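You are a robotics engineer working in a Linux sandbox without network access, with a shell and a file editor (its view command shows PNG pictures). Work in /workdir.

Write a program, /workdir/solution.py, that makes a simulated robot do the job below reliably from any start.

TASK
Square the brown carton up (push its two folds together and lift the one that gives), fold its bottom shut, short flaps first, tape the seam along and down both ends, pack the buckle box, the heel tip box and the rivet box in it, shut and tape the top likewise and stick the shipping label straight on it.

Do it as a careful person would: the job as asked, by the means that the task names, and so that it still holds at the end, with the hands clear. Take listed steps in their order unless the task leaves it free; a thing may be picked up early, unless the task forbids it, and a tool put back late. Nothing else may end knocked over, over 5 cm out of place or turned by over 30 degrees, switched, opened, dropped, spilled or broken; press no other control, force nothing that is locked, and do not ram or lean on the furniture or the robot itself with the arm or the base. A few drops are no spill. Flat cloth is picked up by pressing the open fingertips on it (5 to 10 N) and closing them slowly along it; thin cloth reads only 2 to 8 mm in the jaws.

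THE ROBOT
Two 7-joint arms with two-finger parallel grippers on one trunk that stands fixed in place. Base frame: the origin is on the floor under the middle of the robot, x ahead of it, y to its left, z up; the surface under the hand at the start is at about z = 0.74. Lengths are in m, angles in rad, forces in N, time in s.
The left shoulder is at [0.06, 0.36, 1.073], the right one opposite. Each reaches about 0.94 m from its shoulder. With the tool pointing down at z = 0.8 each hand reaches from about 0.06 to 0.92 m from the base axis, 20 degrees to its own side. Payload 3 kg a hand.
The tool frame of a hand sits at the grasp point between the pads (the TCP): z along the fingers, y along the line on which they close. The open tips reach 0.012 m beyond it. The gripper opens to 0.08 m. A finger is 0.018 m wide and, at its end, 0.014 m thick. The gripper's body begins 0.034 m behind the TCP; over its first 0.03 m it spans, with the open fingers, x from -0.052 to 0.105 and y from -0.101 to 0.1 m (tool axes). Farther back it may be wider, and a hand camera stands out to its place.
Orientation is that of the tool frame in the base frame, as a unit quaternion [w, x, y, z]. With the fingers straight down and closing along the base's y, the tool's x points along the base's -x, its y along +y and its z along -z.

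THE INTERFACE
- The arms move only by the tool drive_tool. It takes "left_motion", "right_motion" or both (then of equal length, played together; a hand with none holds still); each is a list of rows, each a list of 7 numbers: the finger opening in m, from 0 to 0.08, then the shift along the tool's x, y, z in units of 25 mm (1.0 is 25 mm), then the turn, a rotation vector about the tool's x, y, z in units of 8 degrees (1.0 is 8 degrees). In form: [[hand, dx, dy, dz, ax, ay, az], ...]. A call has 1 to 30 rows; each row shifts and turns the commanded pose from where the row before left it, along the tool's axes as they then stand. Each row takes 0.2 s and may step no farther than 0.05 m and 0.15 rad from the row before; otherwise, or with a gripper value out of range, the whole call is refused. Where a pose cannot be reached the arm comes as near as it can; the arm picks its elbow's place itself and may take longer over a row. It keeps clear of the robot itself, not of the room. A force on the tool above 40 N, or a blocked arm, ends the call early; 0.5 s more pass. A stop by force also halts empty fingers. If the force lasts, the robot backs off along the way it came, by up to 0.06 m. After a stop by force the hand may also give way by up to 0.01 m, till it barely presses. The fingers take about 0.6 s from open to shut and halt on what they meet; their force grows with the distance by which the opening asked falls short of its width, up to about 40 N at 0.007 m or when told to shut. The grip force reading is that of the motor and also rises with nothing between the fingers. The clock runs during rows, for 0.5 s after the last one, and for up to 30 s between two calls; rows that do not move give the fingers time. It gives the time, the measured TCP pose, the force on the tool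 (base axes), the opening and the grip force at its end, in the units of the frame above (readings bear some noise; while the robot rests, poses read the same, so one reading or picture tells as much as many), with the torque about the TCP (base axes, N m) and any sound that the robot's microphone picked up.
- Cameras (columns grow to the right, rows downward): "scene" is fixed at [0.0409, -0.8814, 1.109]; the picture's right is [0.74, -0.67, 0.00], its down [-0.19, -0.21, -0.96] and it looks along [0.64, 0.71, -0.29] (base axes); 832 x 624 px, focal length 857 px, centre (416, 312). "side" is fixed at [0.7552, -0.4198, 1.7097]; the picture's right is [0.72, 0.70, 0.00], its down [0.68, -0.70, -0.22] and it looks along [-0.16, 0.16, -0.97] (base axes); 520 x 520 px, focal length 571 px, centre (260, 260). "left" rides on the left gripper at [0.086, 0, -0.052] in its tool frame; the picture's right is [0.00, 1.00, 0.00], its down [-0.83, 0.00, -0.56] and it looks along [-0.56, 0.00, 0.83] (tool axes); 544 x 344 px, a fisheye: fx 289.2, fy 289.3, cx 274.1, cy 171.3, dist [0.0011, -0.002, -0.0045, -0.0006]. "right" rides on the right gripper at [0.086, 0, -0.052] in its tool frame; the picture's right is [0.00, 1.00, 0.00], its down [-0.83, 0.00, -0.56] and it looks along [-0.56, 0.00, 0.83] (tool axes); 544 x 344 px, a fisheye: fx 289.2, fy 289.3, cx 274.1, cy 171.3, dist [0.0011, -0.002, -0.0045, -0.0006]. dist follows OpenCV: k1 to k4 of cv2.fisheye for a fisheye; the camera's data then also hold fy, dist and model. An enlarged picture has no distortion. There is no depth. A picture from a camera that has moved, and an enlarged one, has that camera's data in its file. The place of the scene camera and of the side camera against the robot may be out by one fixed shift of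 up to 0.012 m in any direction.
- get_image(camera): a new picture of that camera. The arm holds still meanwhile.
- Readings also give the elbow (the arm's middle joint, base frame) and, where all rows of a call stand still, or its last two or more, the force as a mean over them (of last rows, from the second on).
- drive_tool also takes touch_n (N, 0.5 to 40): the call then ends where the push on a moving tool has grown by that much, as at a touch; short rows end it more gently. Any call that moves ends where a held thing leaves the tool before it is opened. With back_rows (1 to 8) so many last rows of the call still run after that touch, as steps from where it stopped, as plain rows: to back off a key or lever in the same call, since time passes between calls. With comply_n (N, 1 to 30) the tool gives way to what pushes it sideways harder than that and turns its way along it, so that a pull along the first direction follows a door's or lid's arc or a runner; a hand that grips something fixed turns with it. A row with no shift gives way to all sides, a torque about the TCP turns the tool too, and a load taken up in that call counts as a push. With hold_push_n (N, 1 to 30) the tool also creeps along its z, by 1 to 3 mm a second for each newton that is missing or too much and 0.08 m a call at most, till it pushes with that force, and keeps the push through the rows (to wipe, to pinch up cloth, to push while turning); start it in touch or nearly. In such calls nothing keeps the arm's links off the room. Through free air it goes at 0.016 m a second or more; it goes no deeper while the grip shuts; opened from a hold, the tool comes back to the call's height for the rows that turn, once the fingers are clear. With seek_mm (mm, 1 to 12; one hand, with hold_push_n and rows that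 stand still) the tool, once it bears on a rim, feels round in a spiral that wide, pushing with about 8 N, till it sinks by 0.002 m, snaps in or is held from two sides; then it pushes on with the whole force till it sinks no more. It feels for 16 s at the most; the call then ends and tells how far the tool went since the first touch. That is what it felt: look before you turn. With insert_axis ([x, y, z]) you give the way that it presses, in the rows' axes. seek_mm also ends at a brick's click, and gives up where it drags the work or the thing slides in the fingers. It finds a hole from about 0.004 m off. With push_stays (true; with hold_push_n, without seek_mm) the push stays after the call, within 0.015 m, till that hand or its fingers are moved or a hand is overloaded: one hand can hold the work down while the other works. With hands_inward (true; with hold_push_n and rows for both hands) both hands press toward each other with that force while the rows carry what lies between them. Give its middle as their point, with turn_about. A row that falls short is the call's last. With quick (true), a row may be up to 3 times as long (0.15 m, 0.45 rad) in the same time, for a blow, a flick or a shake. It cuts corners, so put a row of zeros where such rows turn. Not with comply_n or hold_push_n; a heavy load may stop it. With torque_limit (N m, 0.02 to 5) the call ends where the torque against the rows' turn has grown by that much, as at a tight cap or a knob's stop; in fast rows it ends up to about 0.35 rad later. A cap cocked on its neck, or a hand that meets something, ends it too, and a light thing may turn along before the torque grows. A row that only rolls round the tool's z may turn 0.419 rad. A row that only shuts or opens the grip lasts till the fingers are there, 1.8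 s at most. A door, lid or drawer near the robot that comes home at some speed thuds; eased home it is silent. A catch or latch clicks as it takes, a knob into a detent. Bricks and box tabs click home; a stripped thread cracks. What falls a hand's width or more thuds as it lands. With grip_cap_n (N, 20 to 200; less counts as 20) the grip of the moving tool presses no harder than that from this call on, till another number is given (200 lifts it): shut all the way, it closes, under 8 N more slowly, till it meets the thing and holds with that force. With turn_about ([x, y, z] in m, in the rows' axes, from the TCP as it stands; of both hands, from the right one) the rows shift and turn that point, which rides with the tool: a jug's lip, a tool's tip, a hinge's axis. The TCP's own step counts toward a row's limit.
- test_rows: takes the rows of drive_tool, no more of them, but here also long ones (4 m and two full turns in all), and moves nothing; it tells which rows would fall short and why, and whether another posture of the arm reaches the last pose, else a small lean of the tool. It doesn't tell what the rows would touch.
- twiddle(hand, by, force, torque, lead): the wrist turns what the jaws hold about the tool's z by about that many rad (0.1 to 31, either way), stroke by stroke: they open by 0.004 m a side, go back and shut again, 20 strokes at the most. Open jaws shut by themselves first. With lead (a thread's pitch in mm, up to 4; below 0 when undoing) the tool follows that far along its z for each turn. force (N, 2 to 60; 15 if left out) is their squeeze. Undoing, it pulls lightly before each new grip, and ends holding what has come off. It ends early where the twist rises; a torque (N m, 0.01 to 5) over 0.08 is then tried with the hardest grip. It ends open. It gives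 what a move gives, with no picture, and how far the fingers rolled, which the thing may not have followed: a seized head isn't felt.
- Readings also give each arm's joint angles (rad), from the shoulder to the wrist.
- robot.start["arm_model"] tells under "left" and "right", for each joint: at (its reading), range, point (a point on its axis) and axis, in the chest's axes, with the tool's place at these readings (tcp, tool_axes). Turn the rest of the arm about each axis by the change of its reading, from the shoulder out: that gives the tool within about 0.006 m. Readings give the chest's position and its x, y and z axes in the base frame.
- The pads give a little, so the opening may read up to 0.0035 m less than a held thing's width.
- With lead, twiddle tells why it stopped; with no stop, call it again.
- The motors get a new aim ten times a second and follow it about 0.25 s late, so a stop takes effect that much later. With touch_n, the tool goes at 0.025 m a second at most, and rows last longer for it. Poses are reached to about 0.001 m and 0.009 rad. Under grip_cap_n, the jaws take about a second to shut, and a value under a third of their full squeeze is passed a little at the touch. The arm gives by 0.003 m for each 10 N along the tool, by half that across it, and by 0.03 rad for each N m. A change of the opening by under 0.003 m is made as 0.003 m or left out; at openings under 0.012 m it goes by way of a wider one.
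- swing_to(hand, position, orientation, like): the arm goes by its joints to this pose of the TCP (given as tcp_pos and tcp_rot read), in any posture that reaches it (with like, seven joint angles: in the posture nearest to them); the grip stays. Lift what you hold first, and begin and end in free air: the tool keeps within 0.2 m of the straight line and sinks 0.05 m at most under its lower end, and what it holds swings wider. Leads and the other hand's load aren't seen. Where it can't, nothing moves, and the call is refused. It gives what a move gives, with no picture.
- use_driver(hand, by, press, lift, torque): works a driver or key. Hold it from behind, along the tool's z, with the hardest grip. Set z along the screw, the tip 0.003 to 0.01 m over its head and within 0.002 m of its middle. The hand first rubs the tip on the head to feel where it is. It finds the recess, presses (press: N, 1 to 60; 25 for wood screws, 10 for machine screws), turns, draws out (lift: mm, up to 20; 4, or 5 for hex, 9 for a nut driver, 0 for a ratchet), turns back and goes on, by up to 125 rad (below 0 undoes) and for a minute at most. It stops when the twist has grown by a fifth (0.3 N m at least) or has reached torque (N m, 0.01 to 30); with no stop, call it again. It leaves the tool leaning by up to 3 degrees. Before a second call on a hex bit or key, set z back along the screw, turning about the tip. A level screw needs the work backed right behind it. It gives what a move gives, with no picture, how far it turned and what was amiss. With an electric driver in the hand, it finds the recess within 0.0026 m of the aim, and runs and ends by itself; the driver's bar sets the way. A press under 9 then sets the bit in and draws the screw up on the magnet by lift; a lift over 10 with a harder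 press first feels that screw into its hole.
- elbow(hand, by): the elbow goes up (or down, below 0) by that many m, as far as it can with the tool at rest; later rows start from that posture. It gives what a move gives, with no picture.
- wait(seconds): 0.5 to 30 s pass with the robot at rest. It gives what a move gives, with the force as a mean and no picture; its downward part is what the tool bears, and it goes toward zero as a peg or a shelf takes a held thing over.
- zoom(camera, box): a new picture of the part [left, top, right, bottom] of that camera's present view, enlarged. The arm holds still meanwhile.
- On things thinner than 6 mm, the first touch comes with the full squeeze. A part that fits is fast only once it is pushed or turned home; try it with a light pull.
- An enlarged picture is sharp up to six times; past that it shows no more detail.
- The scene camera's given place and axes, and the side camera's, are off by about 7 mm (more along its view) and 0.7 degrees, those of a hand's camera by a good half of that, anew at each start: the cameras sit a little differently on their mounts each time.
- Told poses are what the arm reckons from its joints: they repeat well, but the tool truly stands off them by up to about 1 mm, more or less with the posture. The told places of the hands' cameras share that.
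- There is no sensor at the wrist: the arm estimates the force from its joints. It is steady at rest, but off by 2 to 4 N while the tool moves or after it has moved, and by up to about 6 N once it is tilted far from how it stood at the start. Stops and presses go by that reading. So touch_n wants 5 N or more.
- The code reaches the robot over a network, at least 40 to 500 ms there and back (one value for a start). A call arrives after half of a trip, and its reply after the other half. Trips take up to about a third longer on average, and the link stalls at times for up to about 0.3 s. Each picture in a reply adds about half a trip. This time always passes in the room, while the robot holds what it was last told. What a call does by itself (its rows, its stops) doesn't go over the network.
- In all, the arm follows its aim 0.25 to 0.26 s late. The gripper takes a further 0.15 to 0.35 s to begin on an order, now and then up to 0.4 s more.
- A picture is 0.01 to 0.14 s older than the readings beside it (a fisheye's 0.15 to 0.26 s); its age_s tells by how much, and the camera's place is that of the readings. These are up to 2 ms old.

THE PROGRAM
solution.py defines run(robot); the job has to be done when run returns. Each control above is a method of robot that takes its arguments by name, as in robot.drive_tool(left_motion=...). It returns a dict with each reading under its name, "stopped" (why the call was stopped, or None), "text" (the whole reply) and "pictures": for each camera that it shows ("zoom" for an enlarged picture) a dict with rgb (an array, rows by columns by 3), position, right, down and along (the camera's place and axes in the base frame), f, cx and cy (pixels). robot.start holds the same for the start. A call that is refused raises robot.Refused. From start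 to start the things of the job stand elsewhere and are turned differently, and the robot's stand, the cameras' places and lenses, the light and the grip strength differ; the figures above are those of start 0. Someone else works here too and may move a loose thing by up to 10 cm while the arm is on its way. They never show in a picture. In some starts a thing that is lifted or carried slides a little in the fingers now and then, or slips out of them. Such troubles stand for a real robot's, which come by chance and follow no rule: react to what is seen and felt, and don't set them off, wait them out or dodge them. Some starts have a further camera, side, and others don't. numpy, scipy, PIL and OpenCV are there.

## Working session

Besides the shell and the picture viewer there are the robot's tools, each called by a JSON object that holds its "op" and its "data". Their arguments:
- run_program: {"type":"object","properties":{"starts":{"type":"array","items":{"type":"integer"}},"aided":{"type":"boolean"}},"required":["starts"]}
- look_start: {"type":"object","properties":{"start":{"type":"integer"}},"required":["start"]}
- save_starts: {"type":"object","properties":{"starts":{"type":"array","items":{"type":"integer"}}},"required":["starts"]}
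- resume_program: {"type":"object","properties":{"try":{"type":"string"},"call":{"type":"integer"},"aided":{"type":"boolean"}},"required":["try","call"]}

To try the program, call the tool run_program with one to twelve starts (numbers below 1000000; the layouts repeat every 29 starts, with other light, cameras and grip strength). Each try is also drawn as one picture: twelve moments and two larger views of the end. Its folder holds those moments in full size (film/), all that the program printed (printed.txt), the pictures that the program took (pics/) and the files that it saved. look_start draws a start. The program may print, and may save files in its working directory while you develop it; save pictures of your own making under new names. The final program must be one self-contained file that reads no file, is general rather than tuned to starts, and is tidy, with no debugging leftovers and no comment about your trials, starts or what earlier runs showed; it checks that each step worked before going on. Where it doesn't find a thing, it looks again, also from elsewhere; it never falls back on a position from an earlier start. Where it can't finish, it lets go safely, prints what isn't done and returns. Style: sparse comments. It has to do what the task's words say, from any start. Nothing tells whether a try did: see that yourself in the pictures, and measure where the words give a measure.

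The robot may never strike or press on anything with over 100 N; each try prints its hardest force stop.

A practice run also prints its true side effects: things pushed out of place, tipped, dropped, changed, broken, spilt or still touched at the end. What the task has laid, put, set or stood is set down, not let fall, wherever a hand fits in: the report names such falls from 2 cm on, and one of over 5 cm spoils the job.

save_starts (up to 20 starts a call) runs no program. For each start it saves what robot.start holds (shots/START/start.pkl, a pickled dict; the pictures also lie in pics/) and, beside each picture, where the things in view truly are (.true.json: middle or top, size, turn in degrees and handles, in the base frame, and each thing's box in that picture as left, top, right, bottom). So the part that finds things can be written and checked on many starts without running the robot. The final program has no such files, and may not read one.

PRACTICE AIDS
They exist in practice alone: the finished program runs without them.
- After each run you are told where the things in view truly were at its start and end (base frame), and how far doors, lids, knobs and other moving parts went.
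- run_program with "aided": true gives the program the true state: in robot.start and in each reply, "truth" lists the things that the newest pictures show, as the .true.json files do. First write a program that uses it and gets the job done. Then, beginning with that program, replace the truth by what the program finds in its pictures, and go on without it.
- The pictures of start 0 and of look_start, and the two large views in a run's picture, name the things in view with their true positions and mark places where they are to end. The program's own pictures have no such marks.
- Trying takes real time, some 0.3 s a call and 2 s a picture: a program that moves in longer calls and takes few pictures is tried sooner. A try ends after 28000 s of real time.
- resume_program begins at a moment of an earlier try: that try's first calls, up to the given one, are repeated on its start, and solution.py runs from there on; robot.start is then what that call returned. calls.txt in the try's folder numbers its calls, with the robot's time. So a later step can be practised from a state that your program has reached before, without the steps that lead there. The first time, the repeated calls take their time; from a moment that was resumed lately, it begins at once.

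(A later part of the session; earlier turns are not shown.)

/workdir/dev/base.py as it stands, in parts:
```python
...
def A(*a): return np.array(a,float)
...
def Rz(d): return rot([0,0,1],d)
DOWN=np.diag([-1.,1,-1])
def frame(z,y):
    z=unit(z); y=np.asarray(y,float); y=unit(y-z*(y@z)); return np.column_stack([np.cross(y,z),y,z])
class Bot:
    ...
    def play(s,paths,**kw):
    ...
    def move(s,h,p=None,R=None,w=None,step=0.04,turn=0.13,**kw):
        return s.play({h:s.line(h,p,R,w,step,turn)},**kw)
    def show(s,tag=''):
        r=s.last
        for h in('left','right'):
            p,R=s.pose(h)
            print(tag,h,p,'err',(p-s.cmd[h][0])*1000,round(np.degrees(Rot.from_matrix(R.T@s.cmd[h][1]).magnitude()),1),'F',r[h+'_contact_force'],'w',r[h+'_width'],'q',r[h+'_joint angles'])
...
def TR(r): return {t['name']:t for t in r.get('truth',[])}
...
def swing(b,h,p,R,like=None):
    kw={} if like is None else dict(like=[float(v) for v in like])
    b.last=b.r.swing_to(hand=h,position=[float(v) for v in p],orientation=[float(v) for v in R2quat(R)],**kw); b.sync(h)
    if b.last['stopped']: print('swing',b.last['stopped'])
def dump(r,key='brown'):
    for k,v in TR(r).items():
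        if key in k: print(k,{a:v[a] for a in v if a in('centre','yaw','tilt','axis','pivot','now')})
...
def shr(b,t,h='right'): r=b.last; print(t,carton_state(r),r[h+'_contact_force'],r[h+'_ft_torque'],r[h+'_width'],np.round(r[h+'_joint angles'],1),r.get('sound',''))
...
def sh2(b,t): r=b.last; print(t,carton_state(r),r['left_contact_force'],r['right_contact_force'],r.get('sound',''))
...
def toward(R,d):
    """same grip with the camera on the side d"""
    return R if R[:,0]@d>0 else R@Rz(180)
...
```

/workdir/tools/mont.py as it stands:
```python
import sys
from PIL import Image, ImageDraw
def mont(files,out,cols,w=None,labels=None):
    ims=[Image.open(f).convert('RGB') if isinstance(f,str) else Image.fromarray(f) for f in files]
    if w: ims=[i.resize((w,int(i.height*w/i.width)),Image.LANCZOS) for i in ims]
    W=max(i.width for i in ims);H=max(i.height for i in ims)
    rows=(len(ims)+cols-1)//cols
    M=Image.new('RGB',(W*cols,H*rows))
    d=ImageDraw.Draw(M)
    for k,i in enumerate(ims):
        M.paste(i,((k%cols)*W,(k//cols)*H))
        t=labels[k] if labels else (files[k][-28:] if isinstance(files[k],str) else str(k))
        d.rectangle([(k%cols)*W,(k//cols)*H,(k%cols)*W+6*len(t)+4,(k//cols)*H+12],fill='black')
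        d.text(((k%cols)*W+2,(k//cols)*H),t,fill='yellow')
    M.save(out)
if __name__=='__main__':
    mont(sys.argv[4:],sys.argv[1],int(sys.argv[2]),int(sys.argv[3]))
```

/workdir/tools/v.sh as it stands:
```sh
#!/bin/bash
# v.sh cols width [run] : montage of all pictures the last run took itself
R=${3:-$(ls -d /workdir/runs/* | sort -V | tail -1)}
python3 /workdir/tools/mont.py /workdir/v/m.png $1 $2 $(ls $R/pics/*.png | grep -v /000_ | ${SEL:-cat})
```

```bash
cd /workdir; R=$(ls -d runs/* | sort -V | tail -1); cut -c1-200 $R/printed.txt | head -14; SEL="tail -4" tools/v.sh 2 560
```

```text
   gun [0.588, -0.685, 0.777] -4.0 1 in tool [-0.0472  0.0169 -0.0026] [ 0.0459  0.0004 -0.0027] w 0.022 39.7 [-0.36, 0.21, 0.31] [-0.8, 0.7, -3.8]
[ 0.5527 -0.26    0.    ] [0.9998 0.0175 0.    ]
   gun [0.59, -0.685, 0.769] -3.0 0 in tool [-0.0504  0.0177  0.2555] [ 0.0424 -0.0021  0.2534] w 0.05 0.0 [-0.14, 0.0, -0.07] [-0.2, 0.0, 0.1]
 left [ 0.5203 -0.1087  1.0091] err [-0.2 -0.1 -0.1] 0.1 F [0.9, -1.9, -1.7] w 0.0504 q [0.817, 0.37, -0.262, 2.138, 2.103, 1.293, -0.19]
 right [ 0.5259 -0.4125  1.0093] err [0. 0. 0.] 0.0 F [-3.8, 1.4, 1.5] w 0.05 q [-0.648, 0.386, 0.101, 2.1, 1.082, 1.883, -0.197]
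swung C[0.554, -0.337, 0.864] yaw1.0 tilt90 rw89.8 | B: l89.7 r89.7 f89.9 b89.9 | T: l-0.0 f0.8 b0.6  [0.9, -1.9, -1.7] [-3.8, 1.4, 1.5] 
touch C[0.554, -0.337, 0.864] yaw1.0 tilt90 rw89.8 | B: l89.7 r89.7 f89.9 b89.9 | T: l-0.0 f0.8 b0.6  [1.9, -0.8, -2.1] [-3.5, 0.9, 1.7] 
clamp C[0.554, -0.337, 0.864] yaw1.0 tilt90 rw89.8 | B: l89.7 r89.7 f89.9 b89.9 | T: l-0.0 f0.8 b0.5  [1.3, 6.1, 0.0] [-3.7, -6.5, 1.6] 
lift C[0.555, -0.337, 0.884] yaw1.0 tilt90 rw89.8 | B: l89.7 r89.7 f89.8 b89.9 | T: l-0.0 f0.8 b0.4  [3.1, 4.9, -1.9] [-3.4, -5.4, 1.0] 
lift C[0.607, -0.337, 0.945] yaw1.0 tilt90 rw89.8 | B: l89.7 r89.7 f89.8 b89.9 | T: l-0.0 f0.8 b0.4  [1.8, 4.0, -0.8] [-4.1, -4.6, -0.4] 
30 C[0.595, -0.337, 0.931] yaw1.0 tilt90 rw89.8 | B: l89.7 r89.7 f89.8 b89.8 | T: l-0.0 f0.8 b0.4  [1.3, 4.4, -1.6] [-2.7, -4.5, 1.3] 
60 C[0.579, -0.337, 0.926] yaw1.0 tilt90 rw89.8 | B: l89.7 r89.7 f89.8 b89.8 | T: l-0.0 f0.8 b0.4  [2.5, 5.2, -2.2] [-2.9, -5.1, 1.3] 
90 C[0.561, -0.338, 0.929] yaw177.0 tilt90 rw89.8 | B: l89.7 r89.7 f89.8 b89.8 | T: l-0.0 f0.8 b0.4  [2.1, 6.6, -1.4] [-3.0, -6.3, 2.1] 
down C[0.561, -0.338, 0.849] yaw172.0 tilt90 rw89.8 | B: l89.7 r89.7 f89.8 b89.8 | T: l-0.0 r0.0 f0.8 b0.4  [1.9, 5.4, 1.9] [-3.2, -5.9, 5.5] 
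```

View /workdir/v/m.png

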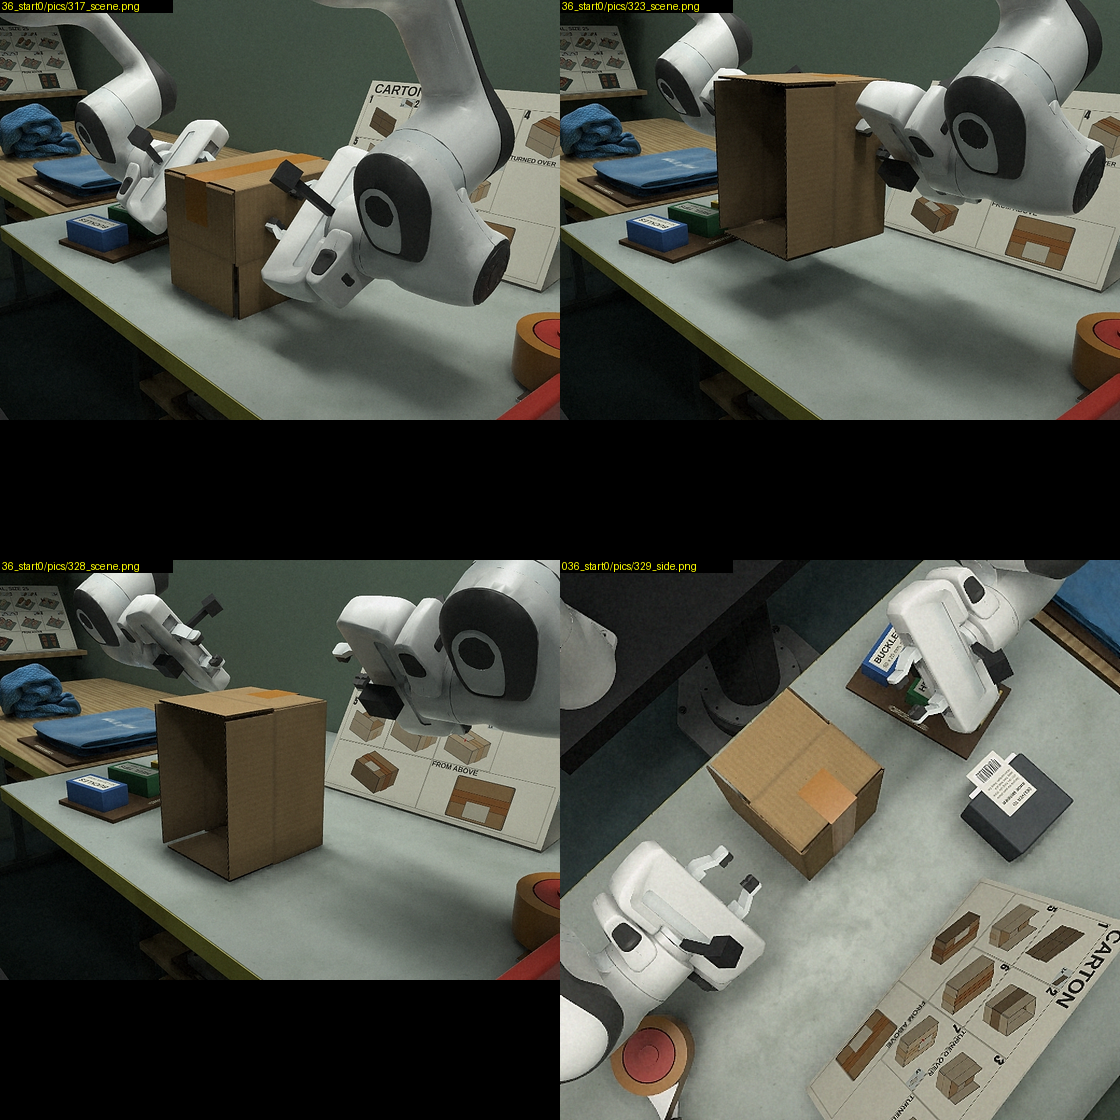

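```bash
cd /workdir; tail -1 runs/036_start0/calls.txt
cat > dev/e1.py <<'EOF'
def run(robot):
    b=Bot(robot); b.w['left']=0.04; b.w['right']=0.04
    def sh(t): sh2(b,t)
    X,Y=A(1,0,0),A(0,1,0)
    b.move('right',b.cmd['right'][0]-Y*0.08+UP*0.05); swing(b,'right',A(0.45,-0.55,1.05),DOWN,[0,-0.3,0,2.4,0,1,0])
    C=A(0.557,-0.262,0.8485); g=A(-0.096,0,0.1065); R0=toward(frame(X,UP),Y)
    b.move('left',b.cmd['left'][0]+Y*0.06+UP*0.06)
    swing(b,'left',C+g-X*0.03+Y*0.2+UP*0.05,R0,[0.7,0.5,0.6,2.1,-2,1.6,0.9]); b.show(); sh('swung')
    b.move('left',C+g-X*0.045+Y*0.2); b.move('left',C+g-X*0.045); b.move('left',C+g,step=0.01); sh('at')
    b.move('left',w=0.0,grip_cap_n=30); b.move('left'); sh('pinch')
    b.move('left',C+g+UP*0.02,step=0.005); sh('lift')
    rv=Rot.from_matrix(DOWN@R0.T).as_rotvec(); C1=A(0.53,-0.25,0.92); C0=C+UP*0.07
    b.move('left',C0+g,step=0.015)
    for k0 in(0,10,20):
        b.play({'left':[(C0+(C1-C0)*k/30+Rot.from_rotvec(rv*k/30).as_matrix()@g,Rot.from_rotvec(rv*k/30).as_matrix()@R0,0.0) for k in range(k0+1,k0+11)]}); sh(k0)
    robot.get_image(camera='scene')
    Q=DOWN@R0.T; C2=A(0.53,-0.25,0.74+0.05)
    b.move('left',C2+Q@g+UP*0.025,step=0.015); sh('near'); b.move('left',C2+Q@g,step=0.004); sh('down')
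    b.move('left',w=0.03); b.move('left',b.cmd['left'][0]+UP*0.1); sh('up')
    r=robot.get_image(camera='side'); dump(r,'top flap'); dump(r,'inside'); dump(r,'wall')
    B=TR(r)['buckle box']; Rb=toward(frame(-UP,Rz(B['yaw'])[:,1]),-Y); p=A(*B['centre'][:2],0.782)
    b.move('left',p+UP*0.22,Rb,0.08); b.move('left',p+UP*0.03); b.move('left',p,step=0.01); b.move('left',w=0.0,grip_cap_n=25); b.move('left'); shr(b,'grip','left')
    b.move('left',p+UP*0.2,step=0.025); shr(b,'lifted','left')
    b.move('left',A(0.53,-0.25,0.98)); b.move('left',A(0.53,-0.25,0.89),step=0.015); shr(b,'in','left')
    robot.get_image(camera='scene')
    b.move('left',w=0.075); shr(b,'drop','left'); b.move('left',A(0.53,-0.2,1.05)); print(b.last['text'][-300:])
    robot.get_image(camera='side')
EOF
cat dev/base.py dev/cam.py dev/e1.py > solution.py
```

```text
269 535.9 s get_image
```

{"op": "resume_program", "data": {"try": "036_start0", "call": 269, "aided": true}}

```text
start 0: the program crashed; ended at 593 s after 27 calls; force stops 0; side effects: ct buckles is still touched; picture: runs/037_start0/film.png
truly, at the start (base frame, m): brown carton middle [0.55, -0.288, 0.742], turned -98.0 degrees; buckle box middle [0.436, 0.031, 0.766], turned 101.0 degrees; brown carton inside top [0.509, -0.282, 0.818], turned -98.0 degrees; heel tip box middle [0.522, 0.048, 0.767], turned 101.0 degrees; rivet box middle [0.604, 0.064, 0.764], turned 101.0 degrees; shipping label middle [0.722, -0.034, 0.815], turned -91.0 degrees; brown carton front bottom flap middle [0.465, -0.275, 0.742], turned to 0.0 degrees (shut 90.0, open 0.0); brown carton left bottom flap middle [0.473, -0.246, 0.748], turned to 0.0 degrees (shut 90.0, open 0.0); brown carton back bottom flap middle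 [0.444, -0.424, 0.751], turned to 0.0 degrees (shut 90.0, open 0.0); brown carton right bottom flap middle [0.443, -0.454, 0.744], turned to -0.0 degrees (shut 90.0, open 0.0); brown carton left wall middle [0.555, -0.258, 0.748], turned to 2.0 degrees (shut 90.0, open 0.0); brown carton back wall middle [0.529, -0.436, 0.751], turned to 178.0 degrees (shut 90.0, open 0.0); brown carton right wall middle [0.525, -0.466, 0.744], turned to 2.0 degrees (shut 90.0, open 0.0); order board middle [0.521, 0.038, 0.744], turned 11.0 degrees; brown carton left top flap middle [0.636, -0.269, 0.748], turned to 0.0 degrees (shut 90.0, open 0.0); brown carton front top flap middle [0.636, -0.3, 0.742], turned to 0.0 degrees (shut 90.0, open 0.0)
truly, at the end (base frame, m): brown carton middle [0.607, -0.251, 0.79], turned -90.0 degrees; buckle box middle [0.508, -0.183, 0.965], turned 101.0 degrees; brown carton inside top [0.531, -0.251, 0.748], turned -90.0 degrees; heel tip box middle [0.522, 0.048, 0.767], turned 101.0 degrees; rivet box middle [0.604, 0.064, 0.764], turned 101.0 degrees; shipping label middle [0.722, -0.034, 0.815], turned -91.0 degrees; brown carton left top flap middle [0.53, -0.144, 0.873], turned to 0.0 degrees (shut 90.0, open 0.0); brown carton back top flap middle [0.454, -0.251, 0.876], turned to 0.3 degrees (shut 90.0, open 0.0); brown carton front top flap middle [0.607, -0.251, 0.877], turned to 0.8 degrees (shut 90.0, open 0.0); brown carton left wall middle [0.531, -0.144, 0.79], turned to 89.8 degrees (shut 90.0, open 0.0); brown carton right top flap middle [0.53, -0.358, 0.873], turned to 0.1 degrees (shut 90.0, open 0.0); brown carton back wall middle [0.454, -0.251, 0.79], turned to 90.2 degrees (shut 90.0, open 0.0); brown carton left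 bottom flap middle [0.531, -0.183, 0.746], turned to 89.7 degrees (shut 90.0, open 0.0); brown carton back bottom flap middle [0.492, -0.251, 0.742], turned to 89.8 degrees (shut 90.0, open 0.0); brown carton front bottom flap middle [0.569, -0.251, 0.742], turned to 89.8 degrees (shut 90.0, open 0.0); brown carton right wall middle [0.53, -0.358, 0.79], turned to 89.8 degrees (shut 90.0, open 0.0)
truly, parts that move: brown carton front bottom flap turns from 90 (shut) to 0 (open) degrees: 0 at the start, 0 to 89.9 on the way, 89.8 at the end; brown carton left bottom flap turns from 90 (shut) to 0 (open) degrees: 0 at the start, 0 to 89.7 on the way, 89.7 at the end; brown carton back bottom flap turns from 90 (shut) to 0 (open) degrees: 0 at the start, 0 to 89.9 on the way, 89.8 at the end; brown carton right bottom flap turns from 90 (shut) to 0 (open) degrees: -0 at the start, -0 to 89.7 on the way, 89.7 at the end; brown carton left wall turns from 90 (shut) to 0 (open) degrees: 2 at the start, 2 to 89.8 on the way, 89.8 at the end; brown carton back wall turns from 90 (shut) to 0 (open) degrees: 178 at the start, 90.2 to 178 on the way, 90.2 at the end; brown carton right wall turns from 90 (shut) to 0 (open) degrees: 2 at the start, 2 to 89.8 on the way, 89.8 at the end; brown carton left top flap turns from 90 (shut) to 0 (open) degrees: 0 at the start, -5.2 to 0.8 on the way, 0 at the end
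 -0.251, 0.839], 'now': 0.8}
brown carton back top flap {'centre': [0.454, -0.251, 0.876], 'axis': [0.0, 1.0, 0.0], 'pivot': [0.453, -0.251, 0.838], 'now': 0.3}
brown carton right top flap {'centre': [0.53, -0.358, 0.873], 'axis': [-1.0, 0.0, 0.0], 'pivot': [0.53, -0.358, 0.834], 'now': 0.1}
brown carton inside {'yaw': -90.0}
brown carton left wall {'centre': [0.531, -0.144, 0.79], 'axis': [0.0, 0.0, -1.0], 'pivot': [0.456, -0.146, 0.79], 'now': 89.8}
brown carton back wall {'centre': [0.454, -0.251, 0.79], 'axis': [0.0, 0.0, -1.0], 'pivot': [0.455, -0.356, 0.79], 'now': 90.2}
brown carton right wall {'centre': [0.53, -0.358, 0.79], 'axis': [0.0, 0.0, -1.0], 'pivot': [0.605, -0.356, 0.79], 'now': 89.8}
grip C[0.607, -0.251, 0.79] yaw-90.0 tilt90 rw89.8 | B: l89.7 f89.8 b89.8 | T: l0.0 r0.1 b0.3  [0.8, 1.6, 0.2] [-0.16, 0.14, 0.09] 0.0511 [ 2.   1.2 -1.2  2.2  1.5  1.1  1.6] 
lifted C[0.607, -0.251, 0.79] yaw-90.0 tilt90 rw89.8 | B: l89.7 | T: l0.0 r0.1 f0.8 b0.3  [0.4, 1.4, -3.0] [-0.08, 0.04, -0.21] 0.0511 [ 2.2  1.1 -1.7  2.3  1.1  1.4  1.7] 
SHORT left [ 0.5078 -0.1841  0.9791] err [-22.2  65.9  -0.9] 0.3 F [0.5, 2.4, -3.0] w 0.0511 q [1.716, 1.545, -1.799, 1.401, 1.583, 1.805, 2.077]
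SHORT right [ 0.4497 -0.5502  1.05  ] err [ 0.  -0.2  0.1] 0.3 F [-0.2, -0.5, 0.1] w 0.0399 q [-0.148, -0.333, -0.291, 2.47, -0.117, 0.995, -0.361]
Traceback (most recent call last):
  File "solution.py", line 184, in run
    b.move('left',A(0.53,-0.25,0.98)); b.move('left',A(0.53,-0.25,0.89),step=0.015); shr(b,'in','left')
    ~~~~~~^^^^^^^^^^^^^^^^^^^^^^^^^^^
  File "solution.py", line 49, in move
    return s.play({h:s.line(h,p,R,w,step,turn)},**kw)
           ~~~~~~^^^^^^^^^^^^^^^^^^^^^^^^^^^^^^^^^^^^
  File "solution.py", line 46, in play
    s.show('SHORT'); raise RuntimeError(f'{h} fell short {e:.3f} {a:.2f} '+r['text'][:300])
                     ^^^^^^^^^^^^^^^^^^^^^^^^^^^^^^^^^^^^^^^^^^^^^^^^^^^^^^^^^^^^^^^^^^^^^^
RuntimeError: left fell short 0.070 0.00 clock: 593.3
left_tcp_pos: [0.5078, -0.1841, 0.9791]
left_tcp_rot: [0.0, 0.772, -0.635, -0.002]
left_contact_force: [0.5, 2.4, -3.0]
left_ft_torque: [-0.16, 0.18, -0.01]
left_width: 0.0511
left_grasp_force: 22.5
left_joint angles: [1.716, 1.545, -1.799, 1.401, 1.583, 1.805, 2.077]
left_elbow: [0.093
```

```bash
cd /workdir; R=$(ls -d runs/* | sort -V | tail -1); cut -c1-200 $R/printed.txt | head -24; SEL="tail -4" tools/v.sh 2 560
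```

```text
 left [ 0.4308 -0.062   1.005 ] err [0. 0. 0.] 0.0 F [3.0, 0.6, -0.8] w 0.0403 q [0.915, 0.202, 0.253, 2.4, -1.948, 1.403, 1.049]
 right [ 0.4499 -0.5498  1.05  ] err [0.2 0.2 0.1] 0.3 F [-0.3, 0.8, 0.4] w 0.0399 q [-0.148, -0.333, -0.291, 2.47, -0.117, 0.995, -0.361]
swung C[0.562, -0.338, 0.848] yaw91.0 tilt90 lw89.8 | B: l89.7 f89.8 b89.8 | T: l-0.0 r0.1 f0.8 b0.3  [3.0, 0.6, -0.8] [-0.3, 0.8, 0.4] 
at C[0.562, -0.338, 0.848] yaw91.0 tilt90 lw89.8 | B: l89.7 r89.7 f89.8 b89.8 | T: l-0.0 r0.1 f0.8 b0.3  [3.0, 0.2, 0.6] [0.0, -0.3, 0.4] 
pinch C[0.562, -0.338, 0.848] yaw92.0 tilt90 lw89.8 | B: l89.7 r89.7 f89.8 b89.8 | T: l0.2 r0.1 f0.8 b0.3  [3.2, 0.1, 0.6] [-0.1, -0.2, 0.4] 
lift C[0.559, -0.339, 0.867] yaw179.0 tilt90 rw89.8 | B: l89.7 r89.7 f89.8 b89.8 | T: l0.8 r0.1 f0.8 b0.3  [2.6, 0.2, -2.2] [-0.1, -0.2, 0.5] 
0 C[0.586, -0.322, 0.939] yaw-124.0 tilt106 lw89.8 | B: l89.7 r89.7 f89.8 b89.8 | T: l0.1 r0.1 f0.8 b0.3  [3.0, 0.5, -0.7] [-0.6, 0.0, -0.1] 
10 C[0.609, -0.284, 0.935] yaw-108.0 tilt106 rw89.8 | B: l89.7 r89.7 f89.8 b89.8 | T: l-2.9 r0.1 f0.8 b0.3  [3.1, 2.1, -1.2] [0.2, 0.7, -0.8] 
20 C[0.607, -0.246, 0.906] yaw-90.0 tilt88 rw89.8 | B: l89.7 r89.7 f89.8 b89.8 | T: l-5.0 r0.1 f0.8 b0.3  [0.5, 1.5, -1.2] [-0.4, 0.8, -0.3] 
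near C[0.608, -0.245, 0.801] yaw-90.0 tilt88 lw89.8 | B: l89.7 r89.7 f89.8 b89.8 | T: l-5.2 r0.1 f0.8 b0.3  [0.4, 2.0, -2.4] [-0.3, 0.2, -0.1] 
down C[0.608, -0.251, 0.79] yaw-90.0 tilt89 lw89.8 | B: l89.7 r89.7 f89.8 b89.8 | T: l0.0 r0.1 f0.8 b0.3  [-0.8, 2.8, 5.2] [-0.2, 0.3, -0.1] 
up C[0.607, -0.251, 0.79] yaw-90.0 tilt90 rw89.8 | B: l89.7 f89.8 b89.8 | T: l0.0 r0.1 f0.8 b0.3  [1.3, 2.0, -0.1] [0.2, 0.1, -0.3] 
brown carton left top flap {'centre': [0.53, -0.144, 0.873], 'axis': [1.0, 0.0, 0.0], 'pivot': [0.531, -0.144, 0.834], 'now': 0.0}
brown carton front top flap {'centre': [0.607, -0.251, 0.877], 'axis': [0.0, -1.0, 0.0], 'pivot': [0.607, -0.251, 0.839], 'now': 0.8}
brown carton back top flap {'centre': [0.454, -0.251, 0.876], 'axis': [0.0, 1.0, 0.0], 'pivot': [0.453, -0.251, 0.838], 'now': 0.3}
brown carton right top flap {'centre': [0.53, -0.358, 0.873], 'axis': [-1.0, 0.0, 0.0], 'pivot': [0.53, -0.358, 0.834], 'now': 0.1}
brown carton inside {'yaw': -90.0}
brown carton left wall {'centre': [0.531, -0.144, 0.79], 'axis': [0.0, 0.0, -1.0], 'pivot': [0.456, -0.146, 0.79], 'now': 89.8}
brown carton back wall {'centre': [0.454, -0.251, 0.79], 'axis': [0.0, 0.0, -1.0], 'pivot': [0.455, -0.356, 0.79], 'now': 90.2}
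brown carton right wall {'centre': [0.53, -0.358, 0.79], 'axis': [0.0, 0.0, -1.0], 'pivot': [0.605, -0.356, 0.79], 'now': 89.8}
grip C[0.607, -0.251, 0.79] yaw-90.0 tilt90 rw89.8 | B: l89.7 f89.8 b89.8 | T: l0.0 r0.1 b0.3  [0.8, 1.6, 0.2] [-0.16, 0.14, 0.09] 0.0511 [ 2.   1.2 -1.2  2.2  1.5  1.1  1.6] 
lifted C[0.607, -0.251, 0.79] yaw-90.0 tilt90 rw89.8 | B: l89.7 | T: l0.0 r0.1 f0.8 b0.3  [0.4, 1.4, -3.0] [-0.08, 0.04, -0.21] 0.0511 [ 2.2  1.1 -1.7  2.3  1.1  1.4  1.7] 
SHORT left [ 0.5078 -0.1841  0.9791] err [-22.2  65.9  -0.9] 0.3 F [0.5, 2.4, -3.0] w 0.0511 q [1.716, 1.545, -1.799, 1.401, 1.583, 1.805, 2.077]
SHORT right [ 0.4497 -0.5502  1.05  ] err [ 0.  -0.2  0.1] 0.3 F [-0.2, -0.5, 0.1] w 0.0399 q [-0.148, -0.333, -0.291, 2.47, -0.117, 0.995, -0.361]
```

View /workdir/v/m.png

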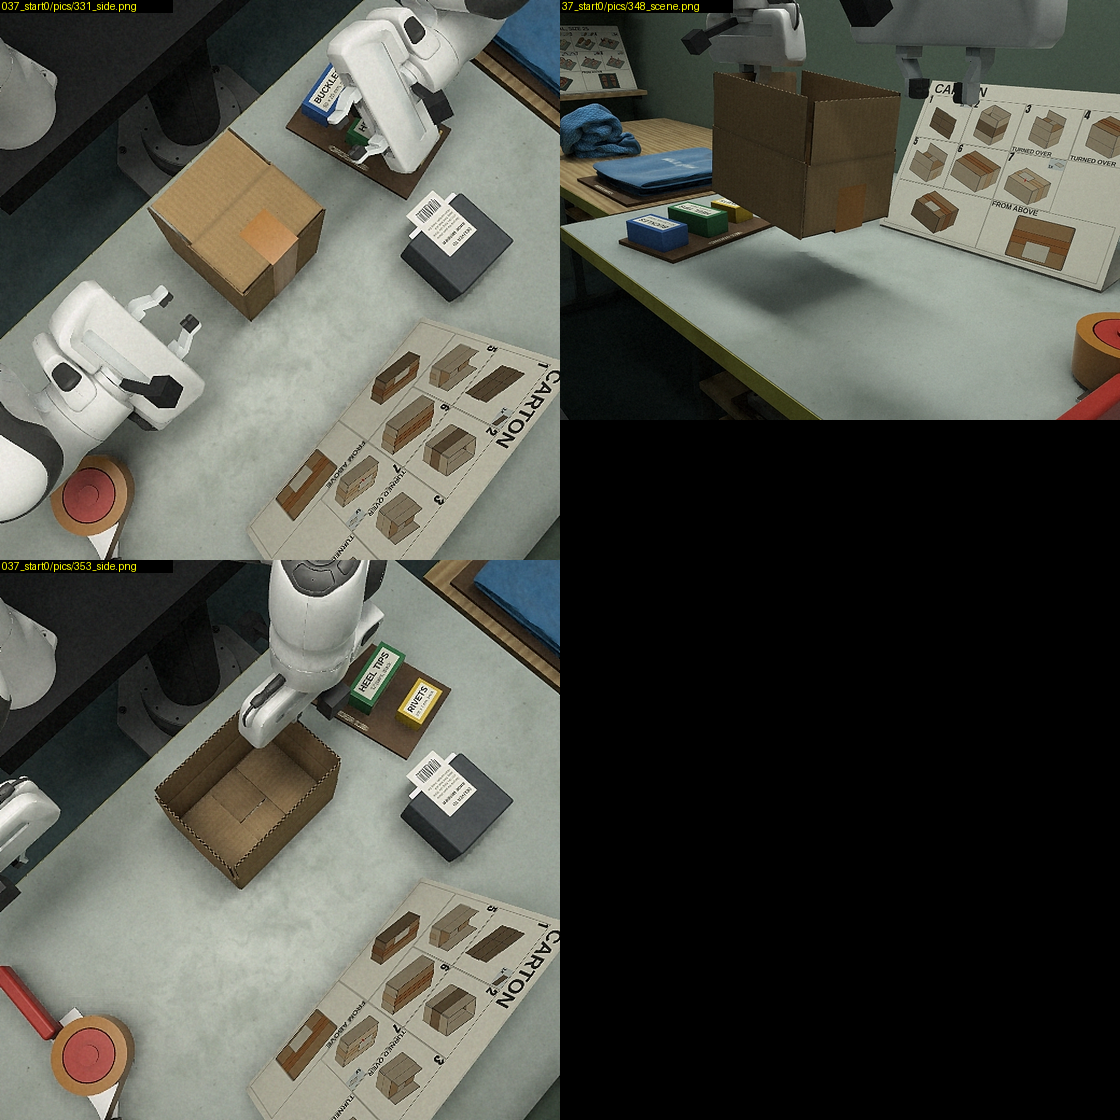

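```bash
cd /workdir; ls; ls dev tools
```

```text
dev
pics
runs
shots
solution.py
start0
tools
v
dev:
base.py
cam.py
e1.py
kin.py

tools:
k1.py
lib.py
mont.py
v.sh
```

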